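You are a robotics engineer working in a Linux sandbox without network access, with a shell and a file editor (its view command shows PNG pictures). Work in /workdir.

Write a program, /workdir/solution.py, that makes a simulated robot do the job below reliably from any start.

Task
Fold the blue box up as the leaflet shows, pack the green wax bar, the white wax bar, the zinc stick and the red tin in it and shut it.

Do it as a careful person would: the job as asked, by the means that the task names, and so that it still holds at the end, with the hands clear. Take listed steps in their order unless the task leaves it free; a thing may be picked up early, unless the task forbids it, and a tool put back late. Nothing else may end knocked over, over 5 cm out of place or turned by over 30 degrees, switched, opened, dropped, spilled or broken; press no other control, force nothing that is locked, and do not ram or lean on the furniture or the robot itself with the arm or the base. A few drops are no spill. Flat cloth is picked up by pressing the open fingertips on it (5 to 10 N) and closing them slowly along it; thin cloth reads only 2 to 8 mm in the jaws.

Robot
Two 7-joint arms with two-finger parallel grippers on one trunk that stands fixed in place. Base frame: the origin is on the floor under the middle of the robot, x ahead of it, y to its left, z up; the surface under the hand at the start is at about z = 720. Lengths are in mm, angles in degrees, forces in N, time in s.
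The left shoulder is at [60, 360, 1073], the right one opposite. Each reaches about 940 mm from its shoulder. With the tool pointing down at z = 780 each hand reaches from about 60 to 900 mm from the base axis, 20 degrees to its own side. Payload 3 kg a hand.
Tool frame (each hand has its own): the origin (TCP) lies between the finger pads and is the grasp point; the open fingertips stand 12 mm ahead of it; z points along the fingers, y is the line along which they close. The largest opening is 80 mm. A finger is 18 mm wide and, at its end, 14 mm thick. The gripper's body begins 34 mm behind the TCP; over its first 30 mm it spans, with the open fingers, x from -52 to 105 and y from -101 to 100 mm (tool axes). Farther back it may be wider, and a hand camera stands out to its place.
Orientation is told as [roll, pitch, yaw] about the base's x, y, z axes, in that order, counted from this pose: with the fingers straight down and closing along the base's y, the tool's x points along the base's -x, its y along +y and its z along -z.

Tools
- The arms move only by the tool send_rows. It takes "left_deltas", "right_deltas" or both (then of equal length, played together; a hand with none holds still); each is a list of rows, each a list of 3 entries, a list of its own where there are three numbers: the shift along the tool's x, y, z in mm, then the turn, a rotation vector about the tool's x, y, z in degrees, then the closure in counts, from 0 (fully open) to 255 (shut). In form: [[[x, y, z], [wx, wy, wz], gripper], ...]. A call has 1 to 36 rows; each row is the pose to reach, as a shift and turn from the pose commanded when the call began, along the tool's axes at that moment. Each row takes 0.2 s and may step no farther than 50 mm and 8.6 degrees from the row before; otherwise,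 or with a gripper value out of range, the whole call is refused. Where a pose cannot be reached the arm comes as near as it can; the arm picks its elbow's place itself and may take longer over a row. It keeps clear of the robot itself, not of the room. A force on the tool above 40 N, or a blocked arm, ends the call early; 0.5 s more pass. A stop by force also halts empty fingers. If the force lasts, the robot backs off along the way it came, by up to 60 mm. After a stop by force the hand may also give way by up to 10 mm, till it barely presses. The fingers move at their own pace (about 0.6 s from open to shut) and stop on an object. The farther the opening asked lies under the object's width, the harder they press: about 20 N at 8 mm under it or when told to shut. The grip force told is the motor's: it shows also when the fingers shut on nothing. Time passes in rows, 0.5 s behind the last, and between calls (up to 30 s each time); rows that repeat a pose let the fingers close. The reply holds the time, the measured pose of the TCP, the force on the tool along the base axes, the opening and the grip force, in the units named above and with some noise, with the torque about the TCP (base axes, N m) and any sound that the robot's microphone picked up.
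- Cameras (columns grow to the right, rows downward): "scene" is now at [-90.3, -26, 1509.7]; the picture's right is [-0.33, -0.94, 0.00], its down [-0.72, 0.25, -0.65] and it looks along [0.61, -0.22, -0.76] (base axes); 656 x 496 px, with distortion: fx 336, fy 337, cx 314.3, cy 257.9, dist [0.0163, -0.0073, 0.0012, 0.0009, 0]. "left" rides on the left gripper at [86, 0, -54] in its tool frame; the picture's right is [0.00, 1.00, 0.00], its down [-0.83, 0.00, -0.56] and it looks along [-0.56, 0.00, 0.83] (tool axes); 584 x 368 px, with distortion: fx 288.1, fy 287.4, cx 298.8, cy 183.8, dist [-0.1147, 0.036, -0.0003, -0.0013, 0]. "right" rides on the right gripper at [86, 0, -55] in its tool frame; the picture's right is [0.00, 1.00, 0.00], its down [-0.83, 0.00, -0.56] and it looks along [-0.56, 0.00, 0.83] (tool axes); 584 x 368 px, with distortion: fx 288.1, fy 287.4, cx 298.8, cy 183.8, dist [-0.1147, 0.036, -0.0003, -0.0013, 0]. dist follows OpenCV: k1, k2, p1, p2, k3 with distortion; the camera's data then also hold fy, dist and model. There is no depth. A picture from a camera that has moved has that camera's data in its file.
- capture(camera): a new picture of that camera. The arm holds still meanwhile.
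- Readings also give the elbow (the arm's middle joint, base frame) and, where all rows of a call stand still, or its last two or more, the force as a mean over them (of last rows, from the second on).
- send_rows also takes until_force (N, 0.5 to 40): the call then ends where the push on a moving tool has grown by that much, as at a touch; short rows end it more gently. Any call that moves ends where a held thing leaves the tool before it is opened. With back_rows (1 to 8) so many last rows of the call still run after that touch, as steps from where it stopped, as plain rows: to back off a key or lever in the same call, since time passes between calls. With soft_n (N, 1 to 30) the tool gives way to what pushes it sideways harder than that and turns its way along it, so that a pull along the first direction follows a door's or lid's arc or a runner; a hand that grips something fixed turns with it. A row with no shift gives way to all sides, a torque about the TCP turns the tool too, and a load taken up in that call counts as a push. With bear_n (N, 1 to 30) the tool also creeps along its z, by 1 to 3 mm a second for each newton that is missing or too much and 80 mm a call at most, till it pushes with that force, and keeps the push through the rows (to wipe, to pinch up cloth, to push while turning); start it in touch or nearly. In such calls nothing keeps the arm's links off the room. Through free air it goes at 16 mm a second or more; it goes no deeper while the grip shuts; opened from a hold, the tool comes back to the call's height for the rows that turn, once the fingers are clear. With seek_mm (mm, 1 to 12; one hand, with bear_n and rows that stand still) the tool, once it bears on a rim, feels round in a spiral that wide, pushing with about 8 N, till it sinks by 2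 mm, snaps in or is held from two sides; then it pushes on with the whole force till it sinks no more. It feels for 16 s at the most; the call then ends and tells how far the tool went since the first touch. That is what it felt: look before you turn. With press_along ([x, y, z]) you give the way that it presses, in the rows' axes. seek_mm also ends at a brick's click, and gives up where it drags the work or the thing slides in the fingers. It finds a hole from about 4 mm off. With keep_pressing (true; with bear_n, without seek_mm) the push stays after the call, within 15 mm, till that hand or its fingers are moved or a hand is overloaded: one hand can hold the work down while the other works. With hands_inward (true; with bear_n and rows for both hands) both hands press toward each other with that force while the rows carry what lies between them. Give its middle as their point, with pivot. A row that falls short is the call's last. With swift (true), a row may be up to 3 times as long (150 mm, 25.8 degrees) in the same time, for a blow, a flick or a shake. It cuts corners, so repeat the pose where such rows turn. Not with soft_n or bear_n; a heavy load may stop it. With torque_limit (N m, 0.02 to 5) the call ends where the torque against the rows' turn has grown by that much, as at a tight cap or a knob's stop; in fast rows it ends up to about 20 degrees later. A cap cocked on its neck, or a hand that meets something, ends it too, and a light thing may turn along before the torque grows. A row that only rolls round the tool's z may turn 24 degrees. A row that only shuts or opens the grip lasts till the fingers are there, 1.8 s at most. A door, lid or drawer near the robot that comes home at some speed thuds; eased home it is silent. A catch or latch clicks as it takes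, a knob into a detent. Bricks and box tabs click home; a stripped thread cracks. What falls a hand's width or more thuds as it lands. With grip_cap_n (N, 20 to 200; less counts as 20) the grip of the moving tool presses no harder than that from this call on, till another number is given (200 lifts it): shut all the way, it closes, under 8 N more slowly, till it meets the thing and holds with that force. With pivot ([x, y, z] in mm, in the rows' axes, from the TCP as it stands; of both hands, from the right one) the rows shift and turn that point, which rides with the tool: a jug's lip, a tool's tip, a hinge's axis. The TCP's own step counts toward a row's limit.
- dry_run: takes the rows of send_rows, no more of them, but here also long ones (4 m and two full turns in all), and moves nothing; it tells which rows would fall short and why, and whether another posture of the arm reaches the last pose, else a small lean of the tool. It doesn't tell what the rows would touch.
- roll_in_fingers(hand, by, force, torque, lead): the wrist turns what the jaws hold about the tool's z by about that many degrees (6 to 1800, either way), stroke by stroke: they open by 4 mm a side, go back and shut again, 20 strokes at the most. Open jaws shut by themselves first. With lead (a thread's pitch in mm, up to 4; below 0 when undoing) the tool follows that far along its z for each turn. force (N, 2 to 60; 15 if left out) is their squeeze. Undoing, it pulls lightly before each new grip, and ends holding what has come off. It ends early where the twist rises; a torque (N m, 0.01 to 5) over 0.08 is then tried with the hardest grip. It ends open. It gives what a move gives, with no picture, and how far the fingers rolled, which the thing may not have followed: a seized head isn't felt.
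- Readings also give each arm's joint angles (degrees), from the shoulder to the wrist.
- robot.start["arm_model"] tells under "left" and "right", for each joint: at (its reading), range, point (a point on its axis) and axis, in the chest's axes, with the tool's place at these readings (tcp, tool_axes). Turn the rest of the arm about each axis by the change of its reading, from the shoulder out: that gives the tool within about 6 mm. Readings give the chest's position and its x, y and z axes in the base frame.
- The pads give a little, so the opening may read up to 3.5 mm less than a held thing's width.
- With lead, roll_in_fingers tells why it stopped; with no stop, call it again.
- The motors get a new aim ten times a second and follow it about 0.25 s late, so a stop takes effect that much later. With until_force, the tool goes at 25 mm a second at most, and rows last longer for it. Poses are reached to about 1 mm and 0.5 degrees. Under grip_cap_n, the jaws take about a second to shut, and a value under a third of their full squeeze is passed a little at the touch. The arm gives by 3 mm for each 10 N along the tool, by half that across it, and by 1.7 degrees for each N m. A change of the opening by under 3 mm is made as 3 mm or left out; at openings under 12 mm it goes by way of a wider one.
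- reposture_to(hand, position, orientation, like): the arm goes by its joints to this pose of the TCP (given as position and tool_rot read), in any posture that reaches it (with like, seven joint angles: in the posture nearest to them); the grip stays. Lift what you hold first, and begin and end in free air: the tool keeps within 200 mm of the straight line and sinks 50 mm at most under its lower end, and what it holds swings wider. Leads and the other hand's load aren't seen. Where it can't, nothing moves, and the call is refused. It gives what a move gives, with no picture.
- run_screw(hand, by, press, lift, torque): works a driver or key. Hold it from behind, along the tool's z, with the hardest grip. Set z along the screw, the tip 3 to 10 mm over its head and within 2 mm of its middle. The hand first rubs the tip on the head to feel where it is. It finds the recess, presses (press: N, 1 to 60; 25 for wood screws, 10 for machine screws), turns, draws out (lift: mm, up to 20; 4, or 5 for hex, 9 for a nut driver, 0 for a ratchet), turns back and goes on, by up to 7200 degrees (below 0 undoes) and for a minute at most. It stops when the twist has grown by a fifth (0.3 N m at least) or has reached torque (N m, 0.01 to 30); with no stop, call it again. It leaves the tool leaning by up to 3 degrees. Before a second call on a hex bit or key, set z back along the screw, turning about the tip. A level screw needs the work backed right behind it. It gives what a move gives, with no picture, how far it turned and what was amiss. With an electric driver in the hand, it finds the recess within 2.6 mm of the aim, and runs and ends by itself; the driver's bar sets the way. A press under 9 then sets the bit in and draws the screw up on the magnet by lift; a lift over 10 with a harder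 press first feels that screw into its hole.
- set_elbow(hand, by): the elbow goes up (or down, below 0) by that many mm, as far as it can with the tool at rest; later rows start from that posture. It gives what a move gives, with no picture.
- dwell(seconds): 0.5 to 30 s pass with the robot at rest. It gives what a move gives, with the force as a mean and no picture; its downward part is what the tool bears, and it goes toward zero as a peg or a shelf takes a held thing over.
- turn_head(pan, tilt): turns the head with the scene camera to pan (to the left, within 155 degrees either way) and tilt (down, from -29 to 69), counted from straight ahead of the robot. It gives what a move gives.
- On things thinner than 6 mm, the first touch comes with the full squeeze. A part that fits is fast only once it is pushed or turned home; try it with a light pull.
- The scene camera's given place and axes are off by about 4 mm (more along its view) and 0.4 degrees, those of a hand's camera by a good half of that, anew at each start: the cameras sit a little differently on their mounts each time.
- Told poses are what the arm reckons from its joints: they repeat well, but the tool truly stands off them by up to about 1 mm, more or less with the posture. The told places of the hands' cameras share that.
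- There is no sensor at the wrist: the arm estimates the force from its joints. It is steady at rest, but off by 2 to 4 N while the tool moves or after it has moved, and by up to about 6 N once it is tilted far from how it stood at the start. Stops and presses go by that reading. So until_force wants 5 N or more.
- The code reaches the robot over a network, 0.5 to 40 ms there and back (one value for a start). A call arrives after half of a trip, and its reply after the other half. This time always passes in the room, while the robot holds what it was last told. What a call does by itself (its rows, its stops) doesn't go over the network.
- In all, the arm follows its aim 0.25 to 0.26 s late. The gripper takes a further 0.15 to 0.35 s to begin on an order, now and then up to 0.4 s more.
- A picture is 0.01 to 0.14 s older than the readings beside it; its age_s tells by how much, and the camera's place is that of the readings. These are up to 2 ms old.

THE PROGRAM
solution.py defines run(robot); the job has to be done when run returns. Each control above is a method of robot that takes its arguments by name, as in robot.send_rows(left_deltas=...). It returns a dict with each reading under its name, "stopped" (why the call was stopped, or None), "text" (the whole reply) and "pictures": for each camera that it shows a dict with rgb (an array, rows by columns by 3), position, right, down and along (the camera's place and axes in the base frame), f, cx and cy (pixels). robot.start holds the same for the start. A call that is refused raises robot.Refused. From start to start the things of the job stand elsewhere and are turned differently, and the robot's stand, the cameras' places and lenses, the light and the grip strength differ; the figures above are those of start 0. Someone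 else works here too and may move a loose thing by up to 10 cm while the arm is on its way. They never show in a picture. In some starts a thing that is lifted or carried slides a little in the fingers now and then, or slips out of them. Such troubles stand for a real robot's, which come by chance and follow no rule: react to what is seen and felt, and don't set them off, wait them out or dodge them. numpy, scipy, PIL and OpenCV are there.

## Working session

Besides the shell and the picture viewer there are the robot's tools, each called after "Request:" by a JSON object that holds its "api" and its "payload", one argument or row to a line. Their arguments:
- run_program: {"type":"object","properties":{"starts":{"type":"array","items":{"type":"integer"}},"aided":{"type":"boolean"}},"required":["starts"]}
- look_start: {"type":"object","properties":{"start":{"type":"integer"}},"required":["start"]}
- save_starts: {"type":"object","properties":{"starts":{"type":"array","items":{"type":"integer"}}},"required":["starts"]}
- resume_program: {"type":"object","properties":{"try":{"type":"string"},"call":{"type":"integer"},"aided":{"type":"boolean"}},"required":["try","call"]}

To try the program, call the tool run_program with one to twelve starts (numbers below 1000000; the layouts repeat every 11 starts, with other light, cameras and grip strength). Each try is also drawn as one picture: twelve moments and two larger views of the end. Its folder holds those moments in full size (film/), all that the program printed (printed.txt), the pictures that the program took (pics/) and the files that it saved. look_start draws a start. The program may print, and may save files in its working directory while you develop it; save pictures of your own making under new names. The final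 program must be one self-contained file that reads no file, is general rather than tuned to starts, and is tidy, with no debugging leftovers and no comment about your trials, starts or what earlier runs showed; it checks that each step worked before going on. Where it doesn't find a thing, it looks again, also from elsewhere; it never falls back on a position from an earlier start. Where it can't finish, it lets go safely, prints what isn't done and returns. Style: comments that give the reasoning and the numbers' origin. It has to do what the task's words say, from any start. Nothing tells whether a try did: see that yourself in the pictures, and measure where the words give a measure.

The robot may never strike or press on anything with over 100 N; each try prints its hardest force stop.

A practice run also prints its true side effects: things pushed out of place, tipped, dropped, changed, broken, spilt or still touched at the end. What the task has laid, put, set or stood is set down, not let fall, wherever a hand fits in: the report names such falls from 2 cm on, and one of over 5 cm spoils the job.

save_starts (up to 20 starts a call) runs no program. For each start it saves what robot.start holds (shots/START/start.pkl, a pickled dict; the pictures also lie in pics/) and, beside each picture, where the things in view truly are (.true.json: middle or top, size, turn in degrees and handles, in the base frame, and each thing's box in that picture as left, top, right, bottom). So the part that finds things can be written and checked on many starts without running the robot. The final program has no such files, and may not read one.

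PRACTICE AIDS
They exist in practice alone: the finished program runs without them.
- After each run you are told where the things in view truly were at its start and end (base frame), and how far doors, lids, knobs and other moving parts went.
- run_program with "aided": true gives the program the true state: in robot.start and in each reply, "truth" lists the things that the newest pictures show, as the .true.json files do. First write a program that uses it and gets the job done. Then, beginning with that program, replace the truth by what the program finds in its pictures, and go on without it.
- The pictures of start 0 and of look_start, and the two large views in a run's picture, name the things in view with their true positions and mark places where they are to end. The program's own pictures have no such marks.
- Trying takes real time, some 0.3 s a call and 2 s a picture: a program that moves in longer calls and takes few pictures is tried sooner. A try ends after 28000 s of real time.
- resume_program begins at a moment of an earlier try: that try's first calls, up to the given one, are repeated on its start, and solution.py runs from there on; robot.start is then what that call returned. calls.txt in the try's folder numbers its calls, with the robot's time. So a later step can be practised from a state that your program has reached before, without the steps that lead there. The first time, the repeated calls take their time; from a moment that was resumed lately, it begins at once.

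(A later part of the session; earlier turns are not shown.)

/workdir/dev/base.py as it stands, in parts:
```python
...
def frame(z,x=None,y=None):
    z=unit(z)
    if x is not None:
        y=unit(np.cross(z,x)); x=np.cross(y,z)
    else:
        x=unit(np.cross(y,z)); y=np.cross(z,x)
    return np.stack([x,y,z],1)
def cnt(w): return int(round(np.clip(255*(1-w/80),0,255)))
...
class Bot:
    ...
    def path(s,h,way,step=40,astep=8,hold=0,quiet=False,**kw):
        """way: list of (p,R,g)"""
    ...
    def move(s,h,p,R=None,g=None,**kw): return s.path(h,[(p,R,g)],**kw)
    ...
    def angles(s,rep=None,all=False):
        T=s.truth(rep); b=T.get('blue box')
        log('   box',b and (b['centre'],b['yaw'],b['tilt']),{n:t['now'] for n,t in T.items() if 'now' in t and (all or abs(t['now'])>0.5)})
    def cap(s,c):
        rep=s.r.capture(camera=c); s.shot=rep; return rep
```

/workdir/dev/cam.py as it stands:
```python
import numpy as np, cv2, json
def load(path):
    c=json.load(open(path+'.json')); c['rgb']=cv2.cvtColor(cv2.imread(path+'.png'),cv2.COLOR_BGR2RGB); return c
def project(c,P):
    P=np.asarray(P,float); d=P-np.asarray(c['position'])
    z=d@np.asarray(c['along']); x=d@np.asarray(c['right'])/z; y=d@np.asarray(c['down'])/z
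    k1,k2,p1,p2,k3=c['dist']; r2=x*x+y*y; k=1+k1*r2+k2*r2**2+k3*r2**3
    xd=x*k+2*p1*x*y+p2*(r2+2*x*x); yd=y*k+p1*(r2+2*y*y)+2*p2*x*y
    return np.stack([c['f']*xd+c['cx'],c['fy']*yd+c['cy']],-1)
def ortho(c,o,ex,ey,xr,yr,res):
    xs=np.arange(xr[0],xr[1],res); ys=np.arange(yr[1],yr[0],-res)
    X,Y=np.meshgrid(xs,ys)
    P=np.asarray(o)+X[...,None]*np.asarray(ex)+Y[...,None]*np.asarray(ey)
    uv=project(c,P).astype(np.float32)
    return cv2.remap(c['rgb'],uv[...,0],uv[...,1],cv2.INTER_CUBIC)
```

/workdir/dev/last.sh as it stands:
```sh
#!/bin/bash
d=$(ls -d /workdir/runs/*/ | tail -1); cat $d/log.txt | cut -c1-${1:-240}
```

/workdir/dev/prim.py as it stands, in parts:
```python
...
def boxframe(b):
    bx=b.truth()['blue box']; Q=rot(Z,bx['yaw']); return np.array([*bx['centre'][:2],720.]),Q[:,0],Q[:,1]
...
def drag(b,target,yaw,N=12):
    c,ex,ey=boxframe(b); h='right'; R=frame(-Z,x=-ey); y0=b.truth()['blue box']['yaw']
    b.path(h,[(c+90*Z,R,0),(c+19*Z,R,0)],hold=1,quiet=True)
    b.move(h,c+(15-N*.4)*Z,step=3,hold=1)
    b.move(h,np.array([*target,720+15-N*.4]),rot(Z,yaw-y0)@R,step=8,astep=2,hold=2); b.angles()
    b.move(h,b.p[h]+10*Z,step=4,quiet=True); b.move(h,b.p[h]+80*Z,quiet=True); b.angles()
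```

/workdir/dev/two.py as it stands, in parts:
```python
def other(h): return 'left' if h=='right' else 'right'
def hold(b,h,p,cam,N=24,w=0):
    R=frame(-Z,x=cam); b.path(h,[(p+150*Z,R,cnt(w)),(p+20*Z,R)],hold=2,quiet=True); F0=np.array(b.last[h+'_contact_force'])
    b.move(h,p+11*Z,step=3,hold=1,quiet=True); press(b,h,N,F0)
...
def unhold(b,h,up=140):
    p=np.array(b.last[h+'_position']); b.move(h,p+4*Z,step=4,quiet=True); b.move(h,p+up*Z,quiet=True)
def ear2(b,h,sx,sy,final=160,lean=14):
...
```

View /workdir/runs/021_start7/film.png

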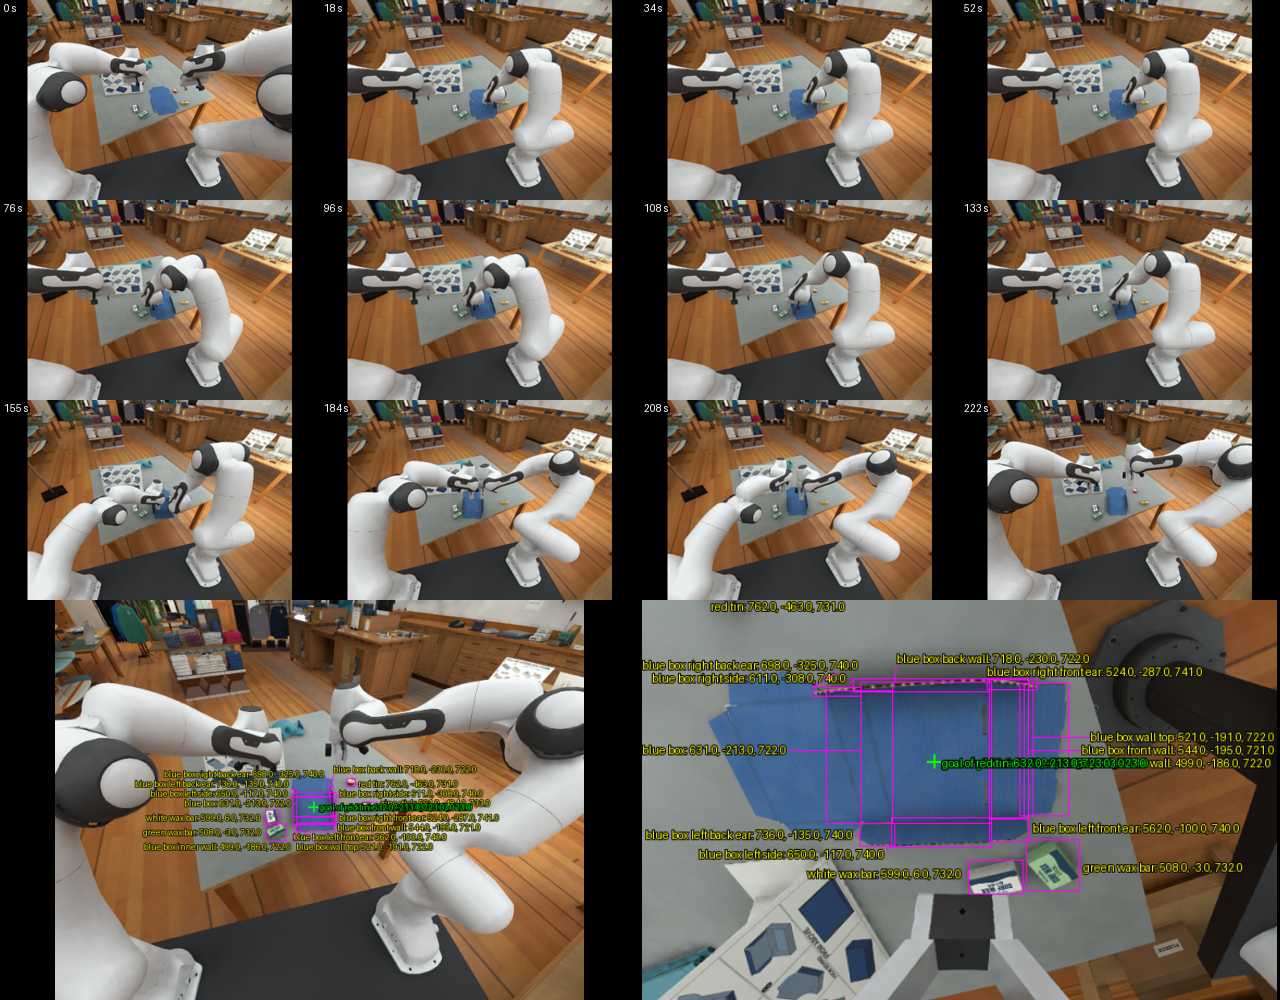

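```bash
cd /workdir && cat runs/021_start7/log.txt | cut -c1-260; tail -40 solution.py; ls /workdir /workdir/dev; cat runs/020_start7/log.txt | cut -c1-220
```

```text
t140.6 right [ 563.7 -391.5  920. ] err [1.  0.3 0.8] 0.5 F [1.4, 2.6, 0.1] w 66.4 
hold left [-2.4  2.7 24. ]
   box ([576.0, -263.0, 721.0], -95.0, 0) {'left side': 74.0, 'left back ear': -1.1, 'left front ear': -1.1, 'right side': 73.3, 'right back ear': -1.2}
t155.2 right [ 479.7 -319.3  740. ] err [-9.2 -7.5  2.3] 1.2 F [-24.4, -22.8, 8.6] w 0.0 
   box ([583.0, -255.0, 723.0], -97.0, 2) {'right front ear': 24.5, 'left side': 74.0, 'wall top': 5.4, 'front wall': -7.5, 'left back ear': -1.1, 'inner wall': 0.7, 'back wall': 1.7, 'right side': 108.8, 'left front ear': -1.1, 'right back ear': -1.2}
t156.3 right [ 524.2 -328.2  740. ] err [-45.7   4.3   1.6] 1.2 F [0.4, 1.2, -0.8] w 0.0 stopped in row 3 (right hand): the force on the tool passed its limit at 44 N ; the commanded pose is now the measured one
   box ([602.0, -234.0, 721.0], -99.0, 0) {'right front ear': 10.5, 'left side': 73.9, 'left front ear': -1.1, 'right side': 79.1, 'wall top': 0.6, 'inner wall': 0.8, 'left back ear': -1.1, 'right back ear': -1.2}
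   box ([618.0, -220.0, 722.0], -99.0, 0) {'left side': 73.8, 'wall top': 0.6, 'left front ear': -1.1, 'right side': 73.6, 'inner wall': 0.8, 'right front ear': 9.5, 'left back ear': -1.1, 'right back ear': -1.2}
t167.9 right [ 697.8 -297.9  740. ] err [-1.  -1.2  0.1] 0.3 F [1.0, 0.0, -0.2] w 0.0 
   box ([616.0, -185.0, 722.0], -100.0, 0) {'right back ear': 9.7, 'right side': 93.8, 'wall top': 0.6, 'right front ear': 9.5, 'left side': 73.7, 'inner wall': 0.8}
t170.2 right [ 652.5 -295.8  740. ] err [-0.7 -0.7  0.1] 0.2 F [1.4, 1.0, -0.6] w 0.0 
   box ([603.0, -164.0, 722.0], -105.0, 0) {'right back ear': 1.4, 'right side': 73.6, 'right front ear': 9.5, 'wall top': 0.6, 'left side': 73.7, 'inner wall': 0.8}
   box ([603.0, -164.0, 722.0], -105.0, 0) {'right side': 73.6, 'right back ear': 1.4, 'right front ear': 9.5, 'wall top': 0.6, 'left side': 73.7, 'inner wall': 0.8, 'left back ear': -1.1}
hold right [0.1 1.5 9.8]
   box ([603.0, -164.0, 722.0], -105.0, 0) {'right side': 73.6, 'right back ear': 1.4, 'right front ear': 9.5, 'left side': 73.7, 'left front ear': 2.1, 'left back ear': -1.1, 'wall top': 0.6, 'inner wall': 0.8}
t192.5 left [531.8 -78.1 740. ] err [13.2  5.9 17.6] 1.3 F [0.5, -1.1, 0.5] w 0.0 
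   box ([609.0, -196.0, 722.0], -98.0, 0) {'left front ear': 1.5, 'left side': 74.4, 'wall top': 0.6, 'right side': 73.3, 'inner wall': 0.8, 'right front ear': 9.4, 'right back ear': 1.4, 'left back ear': -1.1}
t194.9 left [576.6 -85.  740. ] err [13.9  6.7 18.5] 1.3 F [1.5, -0.6, 0.0] w 0.0 
   box ([632.0, -211.0, 722.0], -102.0, 0) {'left front ear': 1.4, 'left side': 72.8, 'wall top': 0.6, 'right side': 73.3, 'right front ear': 9.3, 'inner wall': 0.8, 'left back ear': -1.1, 'right back ear': 1.4}
   box ([631.0, -213.0, 722.0], -101.0, 0) {'right side': 73.3, 'left front ear': 1.4, 'right front ear': 9.3, 'wall top': 0.6, 'inner wall': 0.8, 'left side': 72.8, 'right back ear': 1.4, 'left back ear': -1.1}
t202.5 left [ 732.6 -167.   740. ] err [ -6.6  64.5 131.7] 1.1 F [0.8, -0.2, -0.4] w 0.0 left hand out of reach, approached as far as the arm can: row 2 (row 2: the arm is stretched; short by 6.0 mm and 0.0 degrees)
   box ([631.0, -213.0, 722.0], -101.0, 0) {'right side': 73.3, 'left back ear': -1.1, 'right front ear': 9.3, 'left side': 72.8, 'wall top': 0.6, 'inner wall': 0.8, 'right back ear': 1.4, 'left front ear': 1.4}
t204.8 left [ 689.3 -153.5  740. ] err [ -7.1  64.8 130.7] 1.2 F [1.9, 0.2, 1.4] w 0.0 
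   box ([631.0, -213.0, 722.0], -101.0, 0) {'right side': 73.3, 'left side': 72.8, 'right front ear': 9.3, 'left back ear': -1.1, 'wall top': 0.6, 'inner wall': 0.8, 'right back ear': 1.4, 'left front ear': 1.4}
   box ([631.0, -213.0, 722.0], -101.0, 0) {'right side': 73.3, 'right front ear': 9.3, 'wall top': 0.6, 'inner wall': 0.8, 'left side': 72.8, 'right back ear': 1.4, 'left front ear': 1.4, 'left back ear': -1.1}
   box ([631.0, -213.0, 722.0], -101.0, 0) {'left front ear': 1.4, 'left side': 72.8, 'right front ear': 9.3, 'right side': 73.3, 'left back ear': -1.1, 'right back ear': 1.4, 'wall top': 0.6, 'inner wall': 0.8}
    b.path(h,[(c+90*Z,R,0),(c+19*Z,R,0)],hold=1,quiet=True)
    b.move(h,c+(15-N*.4)*Z,step=3,hold=1)
    b.move(h,np.array([*target,720+15-N*.4]),rot(Z,yaw-y0)@R,step=8,astep=2,hold=2); b.angles()
    b.move(h,b.p[h]+10*Z,step=4,quiet=True); b.move(h,b.p[h]+80*Z,quiet=True); b.angles()
def other(h): return 'left' if h=='right' else 'right'
def hold(b,h,p,cam,N=24,w=0):
    R=frame(-Z,x=cam); b.path(h,[(p+150*Z,R,cnt(w)),(p+20*Z,R)],hold=2,quiet=True); F0=np.array(b.last[h+'_contact_force'])
    b.move(h,p+11*Z,step=3,hold=1,quiet=True); press(b,h,N,F0)
def press(b,h,N,F0,n=3):
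    for i in range(n):
        e=np.array([0,0,N])-(np.array(b.last[h+'_contact_force'])-F0)
        if i and abs(e[2])<2.5 and np.linalg.norm(e[:2])<3.5: break
        b.move(h,b.p[h]-e*np.array([.3,.3,.42]),step=4,hold=2,quiet=True)
    log('hold',h,np.round(np.array(b.last[h+'_contact_force'])-F0,1)); b.angles()
def unhold(b,h,up=140):
    p=np.array(b.last[h+'_position']); b.move(h,p+4*Z,step=4,quiet=True); b.move(h,p+up*Z,quiet=True)
def ear2(b,h,sx,sy,final=160,lean=14):
    c,ex,ey=boxframe(b); A=-sx*ex; B=-sy*ey; O=c+sx*91.5*ex+sy*66.5*ey+1.5*Z; l=np.radians(lean); m=A*np.cos(l)+Z*np.sin(l)
    R=frame(-Z,x=-A); tip=8
    pts=np.array([sa*9*A+sb*hw*B+(tip+z-1.5)*Z for sa in(-1,1) for sb in(-1,1) for hw,z in((14,0),(14,15),(23,29))])
    def at(e,gap=0):
        e=np.radians(e); d=-np.cos(e)*B+np.sin(e)*m; n=-np.sin(e)*B-np.cos(e)*m
        dh=unit(d*[1,1,0]); nh=unit(n*[1,1,0]); nu=(1.5+gap-np.min((pts+27*dh)@n))/(nh@n)
        q=O+27*dh+nu*nh; q[2]=720+tip+12; return q
    b.path(h,[(at(0,9)+110*Z,R,255),(at(0,9),R)],quiet=True)
    for E in (np.arange(0,91,10),np.arange(100,final+1,10)):
        b.path(h,[(at(e),) for e in E],step=8,hold=1); b.angles()
    b.path(h,[(at(e),) for e in np.arange(final-15,60,-15)],step=10,hold=1,quiet=True)
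    b.move(h,b.p[h]+110*Z,quiet=True); b.angles()
def run(robot):
    b=Bot(robot); b.cap('scene')
    c,ex,ey=boxframe(b)
    b.path('right',[(b.p['right']+80*Z,),(c+130*ex+200*Z,frame(-Z,x=-ey)),(c+130*ex+200*Z,frame(-Z,x=ex))])
    for h,sx in (('right',1),('left',-1)):
        c,ex,ey=boxframe(b)
        hold(b,other(h),c-sx*55*ex+10*ey,-sx*ex)
        ear2(b,h,sx,-1); ear2(b,h,sx,1)
        unhold(b,other(h))
        b.move(h,c+sx*110*ex+150*Z,quiet=True); b.move(other(h),c-sx*110*ex+150*Z,quiet=True)
    b.cap('scene'); b.angles()
/workdir:
dev
pics
runs
shots
solution.py
start0

/workdir/dev:
base.py
cam.py
kin.py
last.sh
prim.py
two.py
t7.9 right [ 628.  -283.   730.2] err [0.4 0.2 4.6] 0.1 F [-2.0, 0.9, 8.7] w 80.0 
t10.6 right [ 565.  -255.   730.2] err [ 3.2 -0.1  4.6] 0.6 F [5.0, -0.5, 9.5] w 80.0 
   box ([578.0, -262.0, 721.0], -96.0, 0) {}
   box ([576.0, -262.0, 721.0], -96.0, 0) {}
right side D 39
s1      t32 in (-54.1 1.0) out (34.3 17.1) tilt 10.3 w 75.8/68.1 gf 20 F 4 -2 27 [24.9] D40.8 [577.0, -260.0] -96.0 
s       t46 in (-49.3 1.1) out (24.8 26.6) tilt 19.0 w 64.4/61.2 gf 10 F 7 1 32 [53.4] D36.2 [577.0, -260.0] -96.0 
s       t63 in (-52.1 0.3) out (6.2 23.1) tilt 21.4 w 48.6/49.6 gf 0 F 7 -3 30 [92.8] D39.4 [577.0, -258.0] -96.0 
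s       t67 in (-52.7 0.3) out (-13.1 15.3) tilt 20.8 w 28.4/28.2 gf 0 F 8 0 31 [135.4] D39.4 [577.0, -258.0] -96.0 
   rest [73.5]
left side D 39
s1      t94 in (-50.1 0.4) out (34.3 17.3) tilt 11.3 w 72.0/68.1 gf 10 F 4 2 27 [26.3] D36.4 [577.0, -259.0] -96.0 
s       t108 in (-48.7 1.0) out (24.2 26.9) tilt 19.6 w 63.4/60.5 gf 10 F 6 1 31 [55.3] D36.4 [576.0, -260.0] -96.0 
s       t125 in (-49.7 0.4) out (7.2 23.9) tilt 22.4 w 47.6/46.7 gf 0 F 11 4 31 [91.1] D36.2 [576.0, -262.0] -96.0 
s       t130 in (-50.9 0.4) out (-13.3 15.2) tilt 21.5 w 26.4/26.0 gf 2 F 5 2 30 [135.7] D36.2 [576.0, -262.0] -96.0 
   rest [74.0]
right front ear
pressed t142 in (-14.0 2.5) out (79.1 12.0) tilt 5.8 w 79.6/80.0 gf 0 F 2 2 15 [-0.9, 73.3] D0.0 [576.0, -262.0] -95.0 
in      t145 in (-12.0 2.4) out (22.6 6.2) tilt 6.3 w 20.8/22.0 gf 0 F 7 1 17 [78.7, 81.9] D0.0 [579.0, -260.0] -96.0 
round   t148 in (-13.5 2.3) out (8.3 6.3) tilt 3.6 w 21.4/22.0 gf 0 F 4 2 17 [135.4, 69.9] D0.0 [579.0, -260.0] -96.0 
out     t150 in (-16.6 1.9) out (14.9 7.3) tilt 3.3 w 37.8/37.0 gf 2 F -2 6 16 [133.0, 61.9] D0.0 [584.0, -266.0] -93.0 
   rest [73.9, 60.9]
left front ear
pressed t163 in (-14.0 2.6) out (79.1 12.1) tilt 5.8 w 79.6/80.0 gf 0 F 1 -2 14 [-1.1, 73.7] D0.0 [586.0, -271.0] -93.0 
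in      t166 in (-10.4 2.2) out (24.6 6.2) tilt 6.5 w 21.2/22.0 gf 0 F 6 -2 16 [75.1, 88.3] D0.0 [588.0, -274.0] -93.0 
round   t169 in (-13.4 2.3) out (8.6 6.6) tilt 4.0 w 21.8/22.0 gf 0 F 3 -2 14 [95.5, 83.7] D0.0 [569.0, -306.0] -123.0 
out     t172 in (-16.0 1.9) out (15.7 7.5) tilt 3.6 w 37.6/37.0 gf 3 F -5 -5 16 [62.2, 73.6] D0.0 [577.0, -316.0] -122.0 
STOP    t173 in (-12.2 2.7) out (13.2 7.1) tilt 3.5 w 27.2/22.0 gf 0 F 1 1 2 [69.7, 73.1] D0.0 [579.0, -311.0] -123.0 stopped in row 2 (right hand): the force on the tool passed its limit 
```

```bash
cd /workdir && ls -la pics | head -40; cat shots/7/pics/000_scene.true.json | head -c 2500; cat dev/kin.py
```

```text
total 8
drwxr-xr-x 2 agent agent 4096 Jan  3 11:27 .
drwxr-xr-x 7 agent agent 4096 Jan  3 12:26 ..
{"time_s": 0.0, "things": [{"name": "blue box", "centre": [628.0, -283.0, 721.0], "size": [183.0, 138.0, 3.0], "yaw": -91.0, "tilt": 0, "foot_top_z": [720.0, 723.0], "box": [313, 239, 363, 270]}, {"name": "green wax bar", "centre": [508.0, -56.0, 732.0], "size": [75.0, 48.0, 24.0], "yaw": -62.0, "tilt": 0, "foot_top_z": [720.0, 744.0], "box": [276, 274, 300, 295]}, {"name": "blue box inside", "top": [629.0, -283.0, 723.0], "size": [156.0, 101.0], "yaw": -91.0}, {"name": "white wax bar", "centre": [599.0, 6.0, 732.0], "size": [75.0, 48.0, 24.0], "yaw": 4.0, "tilt": 0, "foot_top_z": [720.0, 744.0], "box": [261, 260, 277, 279]}, {"name": "zinc stick", "centre": [561.0, -484.0, 733.0], "size": [70.0, 27.0, 26.0], "yaw": 80.0, "tilt": 0, "foot_top_z": [720.0, 746.0], "box": [380, 250, 399, 260]}, {"name": "red tin", "centre": [762.0, -463.0, 731.0], "size": [48.0, 48.0, 22.0], "yaw": 30.0, "tilt": 0, "foot_top_z": [720.0, 742.0], "box": [361, 221, 372, 231]}, {"name": "blue box left side", "centre": [630.0,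 -172.0, 721.0], "moves": "turns", "axis": [1.0, -0.02, 0.0], "pivot": [629.0, -192.0, 721.0], "now": 0.0, "shut_open": [90.0, 0.0], "box": [304, 246, 319, 271]}, {"name": "blue box left front ear", "centre": [540.0, -171.0, 721.0], "handles": [[521.0, -179.0, 721.0]], "moves": "turns", "axis": [0.02, 1.0, 0.0], "pivot": [564.0, -170.0, 721.0], "now": 0.0, "shut_open": [90.0, 0.0], "box": [311, 269, 322, 280]}, {"name": "blue box left back ear", "centre": [718.0, -174.0, 721.0], "handles": [[734.0, -182.0, 721.0]], "moves": "turns", "axis": [-0.02, -1.0, 0.0], "pivot": [695.0, -173.0, 721.0], "now": 0.0, "shut_open": [90.0, 0.0], "box": [303, 239, 312, 248]}, {"name": "blue box right front ear", "centre": [536.0, -393.0, 721.0], "handles": [[518.0, -388.0, 721.0]], "moves": "turns", "axis": [0.02, 1.0, 0.0], "pivot": [560.0, -394.0, 721.0], "now": 0.0, "shut_open": [90.0, 0.0], "box": [364, 260, 374, 271]}, {"name": "blue box inner wall", "centre": [494.0, -281.0, 721.0], "handles": [[483.0, -281.0, 721.0]], "moves": "turns", "axis": [0.02, 1.0, 0.0], "pivot": [513.0, -281.0, 721.0], "now": 0.0, "shut_open": [90.0, 0.0], "box": [323, 271, 369, 286]}, {"name": "blue box left lid wing", "centre": [804.0, -185.0, 721.0], "handles": [[813.0, -176.0, 721.0]], "moves": "turns", "axis": [1.0, -0.02, 0.0], "pivot": [801.0, -199.0, 721.0], "now": 0.0, "shut_open": [90.0, 0.0], "box": [301, 222, 312, 238]}, {"name": "blue box wall top", "centre": [516.0, -281.0, 721.0]import numpy as np, pickle
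from scipy.spatial.transform import Rotation as Rot
_m=pickle.load(open('/workdir/shots/0/start.pkl','rb'))['arm_model']
CH=np.array([0,0,1073.])
def _rod(a,t):
    K=np.array([[0,-a[2],a[1]],[a[2],0,-a[0]],[-a[1],a[0],0]]); return np.eye(3)+np.sin(t)*K+(1-np.cos(t))*K@K
class Arm:
    def __init__(s,h,m=None):
        m=(m or _m)[h]; s.at=np.array(m['at']); s.lo,s.hi=np.array(m['range']).T
        s.pt=np.array(m['point'])+CH; s.ax=np.array(m['axis']); s.ax/=np.linalg.norm(s.ax,axis=1)[:,None]
        s.tcp=np.array(m['tcp'])+CH; s.Rt=np.array(m['tool_axes']).T
    def fk(s,q):
        R=np.eye(3); t=np.zeros(3); P=[];A=[]
        for i in range(7):
            P.append(R@s.pt[i]+t); A.append(R@s.ax[i])
            r=_rod(s.ax[i],np.radians(q[i]-s.at[i])); t=t+R@(s.pt[i]-r@s.pt[i]); R=R@r
        return R@s.tcp+t,R@s.Rt,np.array(P),np.array(A)
    def ik(s,p,R,q,it=40):
        q=np.array(q,float)
        for _ in range(it):
            p0,R0,P,A=s.fk(q)
            e=np.r_[(p-p0)/300,Rot.from_matrix(R@R0.T).as_rotvec()]
            if np.linalg.norm(e)<1e-3: break
            J=np.vstack([np.cross(A,p0-P).T/300,A.T])
            for k in range(3):
                dq=np.degrees(J.T@np.linalg.solve(J@J.T+2e-3*np.eye(6),e))
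                bad=((q<=s.lo)&(dq<0))|((q>=s.hi)&(dq>0))
                if not bad.any(): break
                J[:,bad]=0
            q=np.clip(q+dq*min(1,15/max(np.abs(dq).max(),1e-9)),s.lo,s.hi)
        return q,np.linalg.norm(e[:3])*300,np.degrees(np.linalg.norm(e[3:]))
```

```bash
cd /workdir && python3 - <<'EOF'
import sys; sys.path.insert(0,'dev')
from cam import *
ims=[]
for s in range(11):
    c=load(f'shots/{s}/pics/000_scene')
    im=ortho(c,[0,0,720],[0,-1,0],[1,0,0],(-500,1000),(200,1150),3.5).copy()
    for y in range(-400,1000,200):
        u=int((y+500)/3.5); cv2.line(im,(u,0),(u,6),(255,255,0),1); cv2.putText(im,str(-y),(u-12,16),0,.33,(255,255,0),1)
    for x in range(400,1100,200):
        v=int((1150-x)/3.5); cv2.line(im,(0,v),(6,v),(255,255,0),1); cv2.putText(im,str(x),(8,v+3),0,.33,(255,255,0),1)
    cv2.circle(im,(int((500-360)/3.5),int((1150-60)/3.5)),int(780/3.5),(255,0,0),1)
    cv2.putText(im,str(s),(380,260),0,.8,(255,0,0),2)
    ims.append(im)
ims.append(ims[0]*0)
G=np.vstack([np.hstack(ims[i:i+3]) for i in range(0,12,3)])
cv2.imwrite('/tmp/lay.png',G[...,::-1]); print(G.shape)
import json
for t in json.load(open('shots/7/pics/000_scene.true.json'))['things']:
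    print({k:v for k,v in t.items() if k not in('box',)})
EOF
```

```text
(1088, 1287, 3)
{'name': 'blue box', 'centre': [628.0, -283.0, 721.0], 'size': [183.0, 138.0, 3.0], 'yaw': -91.0, 'tilt': 0, 'foot_top_z': [720.0, 723.0]}
{'name': 'green wax bar', 'centre': [508.0, -56.0, 732.0], 'size': [75.0, 48.0, 24.0], 'yaw': -62.0, 'tilt': 0, 'foot_top_z': [720.0, 744.0]}
{'name': 'blue box inside', 'top': [629.0, -283.0, 723.0], 'size': [156.0, 101.0], 'yaw': -91.0}
{'name': 'white wax bar', 'centre': [599.0, 6.0, 732.0], 'size': [75.0, 48.0, 24.0], 'yaw': 4.0, 'tilt': 0, 'foot_top_z': [720.0, 744.0]}
{'name': 'zinc stick', 'centre': [561.0, -484.0, 733.0], 'size': [70.0, 27.0, 26.0], 'yaw': 80.0, 'tilt': 0, 'foot_top_z': [720.0, 746.0]}
{'name': 'red tin', 'centre': [762.0, -463.0, 731.0], 'size': [48.0, 48.0, 22.0], 'yaw': 30.0, 'tilt': 0, 'foot_top_z': [720.0, 742.0]}
{'name': 'blue box left side', 'centre': [630.0, -172.0, 721.0], 'moves': 'turns', 'axis': [1.0, -0.02, 0.0], 'pivot': [629.0, -192.0, 721.0], 'now': 0.0, 'shut_open': [90.0, 0.0]}
{'name': 'blue box left front ear', 'centre': [540.0, -171.0, 721.0], 'handles': [[521.0, -179.0, 721.0]], 'moves': 'turns', 'axis': [0.02, 1.0, 0.0], 'pivot': [564.0, -170.0, 721.0], 'now': 0.0, 'shut_open': [90.0, 0.0]}
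{'name': 'blue box left back ear', 'centre': [718.0, -174.0, 721.0], 'handles': [[734.0, -182.0, 721.0]], 'moves': 'turns', 'axis': [-0.02, -1.0, 0.0], 'pivot': [695.0, -173.0, 721.0], 'now': 0.0, 'shut_open': [90.0, 0.0]}
{'name': 'blue box right front ear', 'centre': [536.0, -393.0, 721.0], 'handles': [[518.0, -388.0, 721.0]], 'moves': 'turns', 'axis': [0.02, 1.0, 0.0], 'pivot': [560.0, -394.0, 721.0], 'now': 0.0, 'shut_open': [90.0, 0.0]}
{'name': 'blue box inner wall', 'centre': [494.0, -281.0, 721.0], 'handles': [[483.0, -281.0, 721.0]], 'moves': 'turns', 'axis': [0.02, 1.0, 0.0], 'pivot': [513.0, -281.0, 721.0], 'now': 0.0, 'shut_open': [90.0, 0.0]}
{'name': 'blue box left lid wing', 'centre': [804.0, -185.0, 721.0], 'handles': [[813.0, -176.0, 721.0]], 'moves': 'turns', 'axis': [1.0, -0.02, 0.0], 'pivot': [801.0, -199.0, 721.0], 'now': 0.0, 'shut_open': [90.0, 0.0]}
{'name': 'blue box wall top', 'centre': [516.0, -281.0, 721.0], 'moves': 'turns', 'axis': [0.02, 1.0, 0.0], 'pivot': [520.0, -281.0, 721.0], 'now': -0.0, 'shut_open': [90.0, 0.0]}
{'name': 'blue box front wall', 'centre': [539.0, -282.0, 721.0], 'moves': 'turns', 'axis': [0.02, 1.0, 0.0], 'pivot': [559.0, -282.0, 721.0], 'now': -0.0, 'shut_open': [90.0, 0.0]}
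{'name': 'blue box right side', 'centre': [626.0, -394.0, 721.0], 'moves': 'turns', 'axis': [-1.0, 0.02, 0.0], 'pivot': [626.0, -375.0, 721.0], 'now': 0.0, 'shut_open': [90.0, 0.0]}
{'name': 'blue box back wall', 'centre': [716.0, -285.0, 721.0], 'moves': 'turns', 'axis': [-0.02, -1.0, 0.0], 'pivot': [697.0, -284.0, 721.0], 'now': -0.0, 'shut_open': [90.0, 0.0]}
```

View /tmp/lay.png

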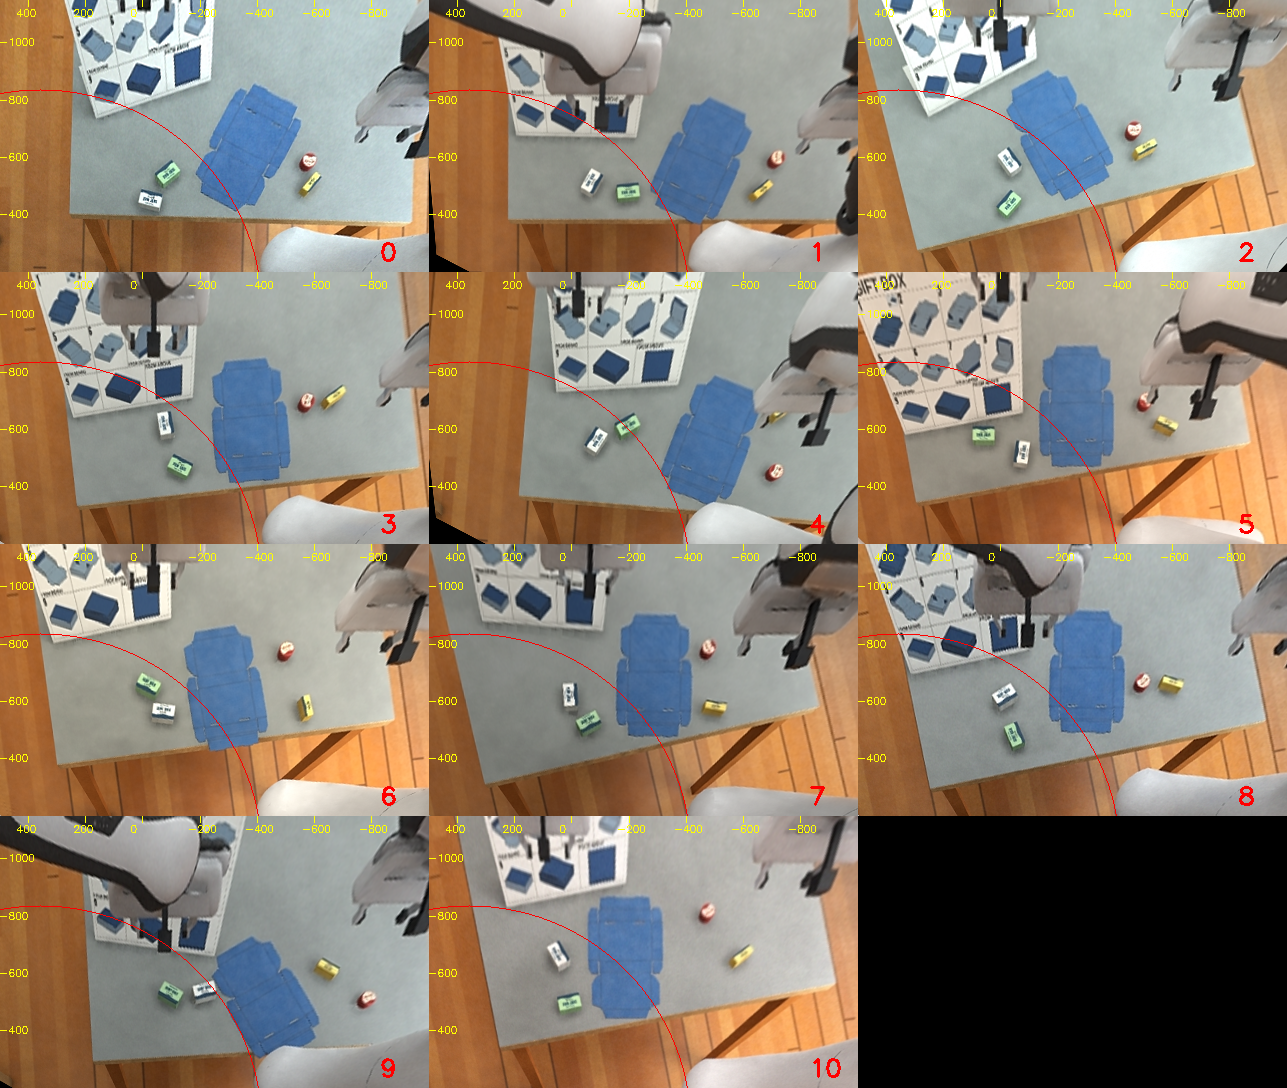

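```bash
cd /workdir
python3 - <<'EOF'
s=open('dev/two.py').read()
s=s[:s.index('def ear2')]
s=s.replace("(p+150*Z,R,cnt(w))","(p+90*Z,R,cnt(w))").replace("up=140","up=90")
s+='''def ear2(b,h,sx,sy,final=155,lean=14,r=35,tip=12):
    c,ex,ey=boxframe(b); A=-sx*ex; B=-sy*ey; O=c+sx*91.5*ex+sy*66.5*ey+1.5*Z; l=np.radians(lean); m=A*np.cos(l)+Z*np.sin(l)
    R=frame(-Z,x=-A)
    pts=np.array([sa*9*A+hw*B+(tip+z-1.5)*Z for sa in(-1,1) for hw,z in((14,0),(14,15),(20,38-tip))])
    def at(e,gap=0):
        e=np.radians(e); d=-np.cos(e)*B+np.sin(e)*m; n=-np.sin(e)*B-np.cos(e)*m
        w=np.exp(-(pts@n)/2); k=w@pts/w.sum()
        q=np.linalg.solve([d,n,Z],[r-k@d,1.5+gap-np.min(pts@n),0])
        q=O+q; q[2]=720+tip+12; return q
    b.path(h,[(at(0,7)+55*Z,R,255),(at(0,7),R)],quiet=True)
    for E in (np.arange(0,46,15),np.arange(60,91,10),np.linspace(100,final,6)):
        b.path(h,[(at(e),) for e in E],step=8,hold=1); b.angles()
    b.path(h,[(at(e),) for e in np.arange(final-15,60,-15)],step=10,hold=1,quiet=True)
    b.move(h,b.p[h]+55*Z,quiet=True); b.angles()
'''
open('dev/two.py','w').write(s)
EOF
cat dev/base.py dev/prim.py dev/two.py > solution.py; cat >> solution.py <<'EOF'
def run(robot):
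    b=Bot(robot); b.cap('scene')
    c,ex,ey=boxframe(b)
    b.path('right',[(b.p['right']+40*Z,),(c+150*Z,frame(-Z,x=-ey))])
    drag(b,(540,-245),-103,13); b.cap('scene')
    c,ex,ey=boxframe(b)
    b.path('right',[(c+130*ex+100*Z,frame(-Z,x=ex))])
    b.path('left',[(c-200*ex+200*Z,frame(-Z,x=-ex))])
    for h,sx in (('left',-1),('right',1)):
        c,ex,ey=boxframe(b)
        hold(b,other(h),c-sx*55*ex+10*ey,-sx*ex,N=18)
        ear2(b,h,sx,-1)
        b.move(h,c+sx*110*ex+90*Z,quiet=True)
        unhold(b,other(h))
        b.move(other(h),c-sx*110*ex+90*Z,quiet=True)
    b.cap('scene'); b.angles()
EOF
```

```text
(no output)
```

Request:
{"api": "resume_program", "payload": {
  "try": "020_start7",
  "call": 56,
  "aided": true
}}

```text
start 7: the program ran to its end; ended at 198 s after 40 calls; force stops 0; side effects: none; picture: runs/022_start7/film.png
truly, at the start (base frame, mm): blue box middle [628.0, -283.0, 721.0], turned -91.0 degrees; green wax bar middle [508.0, -56.0, 732.0], turned -62.0 degrees; blue box inside top [629.0, -283.0, 723.0], turned -91.0 degrees; white wax bar middle [599.0, 6.0, 732.0], turned 4.0 degrees; zinc stick middle [561.0, -484.0, 733.0], turned 80.0 degrees; red tin middle [762.0, -463.0, 731.0], turned 30.0 degrees; blue box left side middle [630.0, -172.0, 721.0], turned to 0.0 degrees (shut 90.0, open 0.0); blue box left front ear middle [540.0, -171.0, 721.0], turned to 0.0 degrees (shut 90.0, open 0.0); blue box left back ear middle [718.0, -174.0, 721.0], turned to 0.0 degrees (shut 90.0, open 0.0); blue box right front ear middle [536.0, -393.0, 721.0], turned to 0.0 degrees (shut 90.0, open 0.0); blue box inner wall middle [494.0, -281.0, 721.0], turned to 0.0 degrees (shut 90.0, open 0.0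); blue box left lid wing middle [804.0, -185.0, 721.0], turned to 0.0 degrees (shut 90.0, open 0.0); blue box wall top middle [516.0, -281.0, 721.0], turned to -0.0 degrees (shut 90.0, open 0.0); blue box front wall middle [539.0, -282.0, 721.0], turned to -0.0 degrees (shut 90.0, open 0.0); blue box right side middle [626.0, -394.0, 721.0], turned to 0.0 degrees (shut 90.0, open 0.0); blue box back wall middle [716.0, -285.0, 721.0], turned to -0.0 degrees (shut 90.0, open 0.0)
truly, at the end (base frame, mm): blue box middle [549.0, -251.0, 722.0], turned -99.0 degrees; green wax bar middle [508.0, -56.0, 732.0], turned -62.0 degrees; blue box inside top [551.0, -251.0, 723.0], turned -99.0 degrees; white wax bar middle [599.0, 6.0, 732.0], turned 4.0 degrees; zinc stick middle [561.0, -484.0, 733.0], turned 80.0 degrees; blue box left side middle [564.0, -154.0, 740.0], turned to 70.8 degrees (shut 90.0, open 0.0); blue box right side middle [535.0, -348.0, 740.0], turned to 69.8 degrees (shut 90.0, open 0.0); blue box right front ear middle [467.0, -315.0, 748.0], turned to 75.7 degrees (shut 90.0, open 0.0); blue box left front ear middle [491.0, -166.0, 748.0], turned to 77.8 degrees (shut 90.0, open 0.0); blue box left back ear middle [651.0, -167.0, 740.0], turned to -1.1 degrees (shut 90.0, open 0.0); blue box right back ear middle [622.0, -362.0, 739.0], turned to -1.2 degrees (shut 90.0, open 0.0); blue box front wall middle [462.0, -238.0, 722.0], turned to 0.1 degrees (shut 90.0, open 0.0); blue box back wall middle [637.0, -264.0, 722.0], turned to -0.0 degrees (shut 90.0, open 0.0); blue box wall top middle [439.0, -234.0, 722.0], turned to -0.0 degrees (shut 90.0, open 0.0); blue box inner wall middle [417.0, -231.0, 722.0], turned to -0.0 degrees (shut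 90.0, open 0.0); blue box left lid wing middle [737.0, -177.0, 722.0], turned to 0.0 degrees (shut 90.0, open 0.0)
truly, parts that move: blue box left side turns from 90 (shut) to 0 (open) degrees: 0 at the start, 0 to 89.8 on the way, 70.8 at the end; blue box left front ear turns from 90 (shut) to 0 (open) degrees: 0 at the start, -1.1 to 152.4 on the way, 77.8 at the end; blue box left back ear turns from 90 (shut) to 0 (open) degrees: 0 at the start, -1.1 to 0 on the way, -1.1 at the end; blue box right front ear turns from 90 (shut) to 0 (open) degrees: 0 at the start, -1.2 to 148.3 on the way, 75.7 at the end; blue box inner wall turns from 90 (shut) to 0 (open) degrees: 0 at the start, 0 to 0 on the way, -0 at the end; blue box left lid wing turns from 90 (shut) to 0 (open) degrees: 0 at the start, 0 to 0 on the way, 0 at the end; blue box wall top turns from 90 (shut) to 0 (open) degrees: -0 at the start, -0 to -0 on the way, -0 at the end; blue box front wall turns from 90 (shut) to 0 (open) degrees: -0 at the start, -0 to 0.1 on the way, 0.1 at the end
```

```bash
cd /workdir && dev/last.sh
```

```text
t137.4 right [ 575. -262.  870.] err [0.5 0.8 1.1] 0.4 F [2.4, 1.4, -0.4] w 66.4 
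t140.5 right [ 575.  -262.   729.8] err [0.4 0.  5. ] 0.2 F [-2.3, 0.0, 10.0] w 80.0 
t142.5 right [ 540.  -245.   729.8] err [ 2.3 -0.3  4.9] 0.2 F [2.5, -0.1, 9.5] w 80.0 
   box ([548.0, -249.0, 721.0], -99.0, 0) {'left side': 73.9, 'right side': 73.3, 'left front ear': -1.1, 'right front ear': -1.2, 'left back ear': -1.1, 'right back ear': -1.2}
   box ([547.0, -249.0, 722.0], -99.0, 0) {'left side': 73.9, 'right side': 73.3, 'left front ear': -1.1, 'right front ear': -1.2, 'left back ear': -1.1, 'right back ear': -1.2}
t147.8 right [ 526.7 -377.4  820. ] err [0.8 0.5 1.3] 0.2 F [1.0, 1.2, 0.9] w 80.0 
t150.9 left [578.3 -51.5 920. ] err [0.6 0.3 0.2] 0.2 F [0.6, 0.5, 1.4] w 80.0 
hold right [-2.2 -1.3 17.3]
   box ([548.0, -250.0, 721.0], -99.0, 0) {'right side': 73.3, 'right front ear': -1.2, 'left side': 73.8, 'left back ear': -1.1, 'left front ear': -1.1}
t163.3 left [ 450.5 -148.2  744. ] err [-0.8 -0.2  1.2] 0.3 F [-0.7, 1.4, 2.2] w 0.0 
   box ([548.0, -250.0, 721.0], -99.0, 0) {'left front ear': 36.0, 'right side': 73.3, 'right front ear': -1.2, 'left side': 85.7, 'left back ear': -1.1}
t165.2 left [ 471.1 -172.9  744. ] err [0.2 0.2 0.6] 0.3 F [-0.8, 0.0, 0.5] w 0.0 
   box ([548.0, -250.0, 721.0], -99.0, 0) {'left front ear': 87.5, 'right side': 73.3, 'left side': 89.8, 'right front ear': -1.2, 'left back ear': -1.1}
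t167.4 left [ 508.7 -173.8  744. ] err [ 0.2 -0.3  0.3] 0.3 F [-0.2, -1.0, 1.8] w 0.0 
   box ([548.0, -250.0, 721.0], -99.0, 0) {'left front ear': 152.4, 'right side': 73.3, 'left side': 72.2, 'right front ear': -1.2, 'left back ear': -1.1}
   box ([548.0, -250.0, 721.0], -99.0, 0) {'right side': 73.3, 'left front ear': 77.8, 'right front ear': -1.2, 'left side': 70.8, 'left back ear': -1.1}
hold left [-1.6  1.9 15.8]
   box ([549.0, -251.0, 721.0], -99.0, 0) {'left side': 70.8, 'right side': 73.3, 'left front ear': 77.8, 'left back ear': -1.1, 'right front ear': -1.2}
t185.0 right [ 424.8 -317.6  744. ] err [-0.7  0.3  1.7] 0.3 F [-0.1, 0.6, 2.0] w 0.0 
   box ([550.0, -251.0, 721.0], -99.0, 0) {'right front ear': 29.9, 'left side': 70.8, 'left front ear': 77.8, 'left back ear': -1.1, 'right side': 91.7}
t186.9 right [ 452.1 -300.6  744. ] err [-0.4  0.2  1.5] 0.3 F [-0.2, 1.0, 1.5] w 0.0 
   box ([550.0, -251.0, 721.0], -99.0, 0) {'right front ear': 82.7, 'left side': 70.8, 'left front ear': 77.8, 'left back ear': -1.1, 'right side': 91.4}
t189.1 right [ 488.1 -311.3  744. ] err [-0.6  0.3  1.4] 0.3 F [0.8, 2.1, 1.7] w 0.0 
   box ([550.0, -251.0, 721.0], -99.0, 0) {'right front ear': 148.3, 'left side': 70.8, 'right side': 71.7, 'left front ear': 77.8, 'left back ear': -1.1}
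   box ([550.0, -251.0, 721.0], -99.0, 0) {'left side': 70.8, 'right front ear': 75.7, 'left front ear': 77.8, 'left back ear': -1.1, 'right side': 69.8}
   box ([549.0, -251.0, 722.0], -99.0, 0) {'left side': 70.8, 'right side': 69.8, 'right front ear': 75.7, 'left front ear': 77.8, 'left back ear': -1.1}
```

```bash
cd /workdir && ls runs | tail -3 && tail -5 runs/022_start7/calls.txt && head -3 runs/022_start7/calls.txt && ls runs/022_start7/pics | tail; for d in runs/00[2-5]*; do echo $d $(ls $d/pics | wc -l); done
```

```text
020_start7
021_start7
022_start7
92 193.9 s send_rows
93 195.3 s send_rows
94 196.4 s send_rows
95 197.5 s send_rows
96 197.5 s capture
1 2.2 s send_rows
2 4.5 s send_rows
3 4.6 s capture
078_scene.json
078_scene.png
086_scene.json
086_scene.png
123_scene.json
123_scene.png
runs/002_start0 18
runs/003_start7 22
runs/004_start7 10
runs/005_start7 8
```

```bash
cd /workdir && ls runs/00[2-5]*/pics | grep png | tr '\n' ' '; python3 - <<'EOF'
import sys,glob; sys.path.insert(0,'dev')
from cam import *
for f in sorted(glob.glob('runs/003_start7/pics/*right.json')):
    c=json.load(open(f)); print(f,np.round(c['position']),np.round(c['along'],2))
EOF
```

```text
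000_left.png 000_right.png 000_scene.png 002_left.png 004_left.png 006_left.png 009_scene.png 011_right.png 014_right.png 000_left.png 000_right.png 000_scene.png 005_left.png 008_left.png 009_right.png 012_left.png 014_left.png 016_left.png 020_left.png 022_left.png 000_left.png 000_right.png 000_scene.png 011_right.png 019_right.png 000_left.png 000_right.png 000_scene.png 020_right.png runs/003_start7/pics/000_right.json [ 346. -412. 1094.] [ 0.56  0.   -0.83]
runs/003_start7/pics/009_right.json [ 550. -336. 1004.] [ 0.    0.57 -0.82]
```

```bash
cd /workdir && python3 - <<'EOF'
import sys,glob; sys.path.insert(0,'dev')
from cam import *
for f in sorted(glob.glob('runs/002_start0/pics/*.json')):
    c=json.load(open(f)); print(f,np.round(c['position']),np.round(c['along'],2))
c=load('runs/003_start7/pics/009_right')
a=np.radians(-91); ex=np.array([np.cos(a),np.sin(a),0]); ey=np.array([-np.sin(a),np.cos(a),0])
im=ortho(c,[628,-283,723],ex,ey,(-150,150),(-175,285),.45).copy()
for y in range(-160,281,20):
    v=int((285-y)/.45); cv2.line(im,(0,v),(8,v),(255,255,0),1); cv2.putText(im,str(y),(10,v+3),0,.35,(255,255,0),1)
for x in range(-140,141,20):
    u=int((x+150)/.45); cv2.line(im,(u,0),(u,8),(255,255,0),1); cv2.putText(im,str(x),(u-10,20),0,.35,(255,255,0),1)
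cv2.imwrite('/tmp/o.png',im[...,::-1])
EOF
```

```text
runs/002_start0/pics/000_left.json [ 542.  -11. 1111.] [ 0.56 -0.   -0.83]
runs/002_start0/pics/000_right.json [ 314. -541. 1064.] [ 0.56  0.   -0.83]
runs/002_start0/pics/000_scene.json [ -90.  -26. 1510.] [ 0.61 -0.22 -0.76]
runs/002_start0/pics/002_left.json [556.  30. 984.] [ 0.77  0.25 -0.59]
runs/002_start0/pics/004_left.json [607.  70. 954.] [ 0.77  0.25 -0.59]
runs/002_start0/pics/006_left.json [636. -71. 953.] [ 0.77  0.25 -0.59]
runs/002_start0/pics/009_scene.json [ -90.  -26. 1510.] [ 0.61 -0.22 -0.76]
runs/002_start0/pics/011_right.json [ 523. -332. 1093.] [ 0. -0. -1.]
runs/002_start0/pics/014_right.json [ 644. -381.  964.] [ 0. -0. -1.]
```

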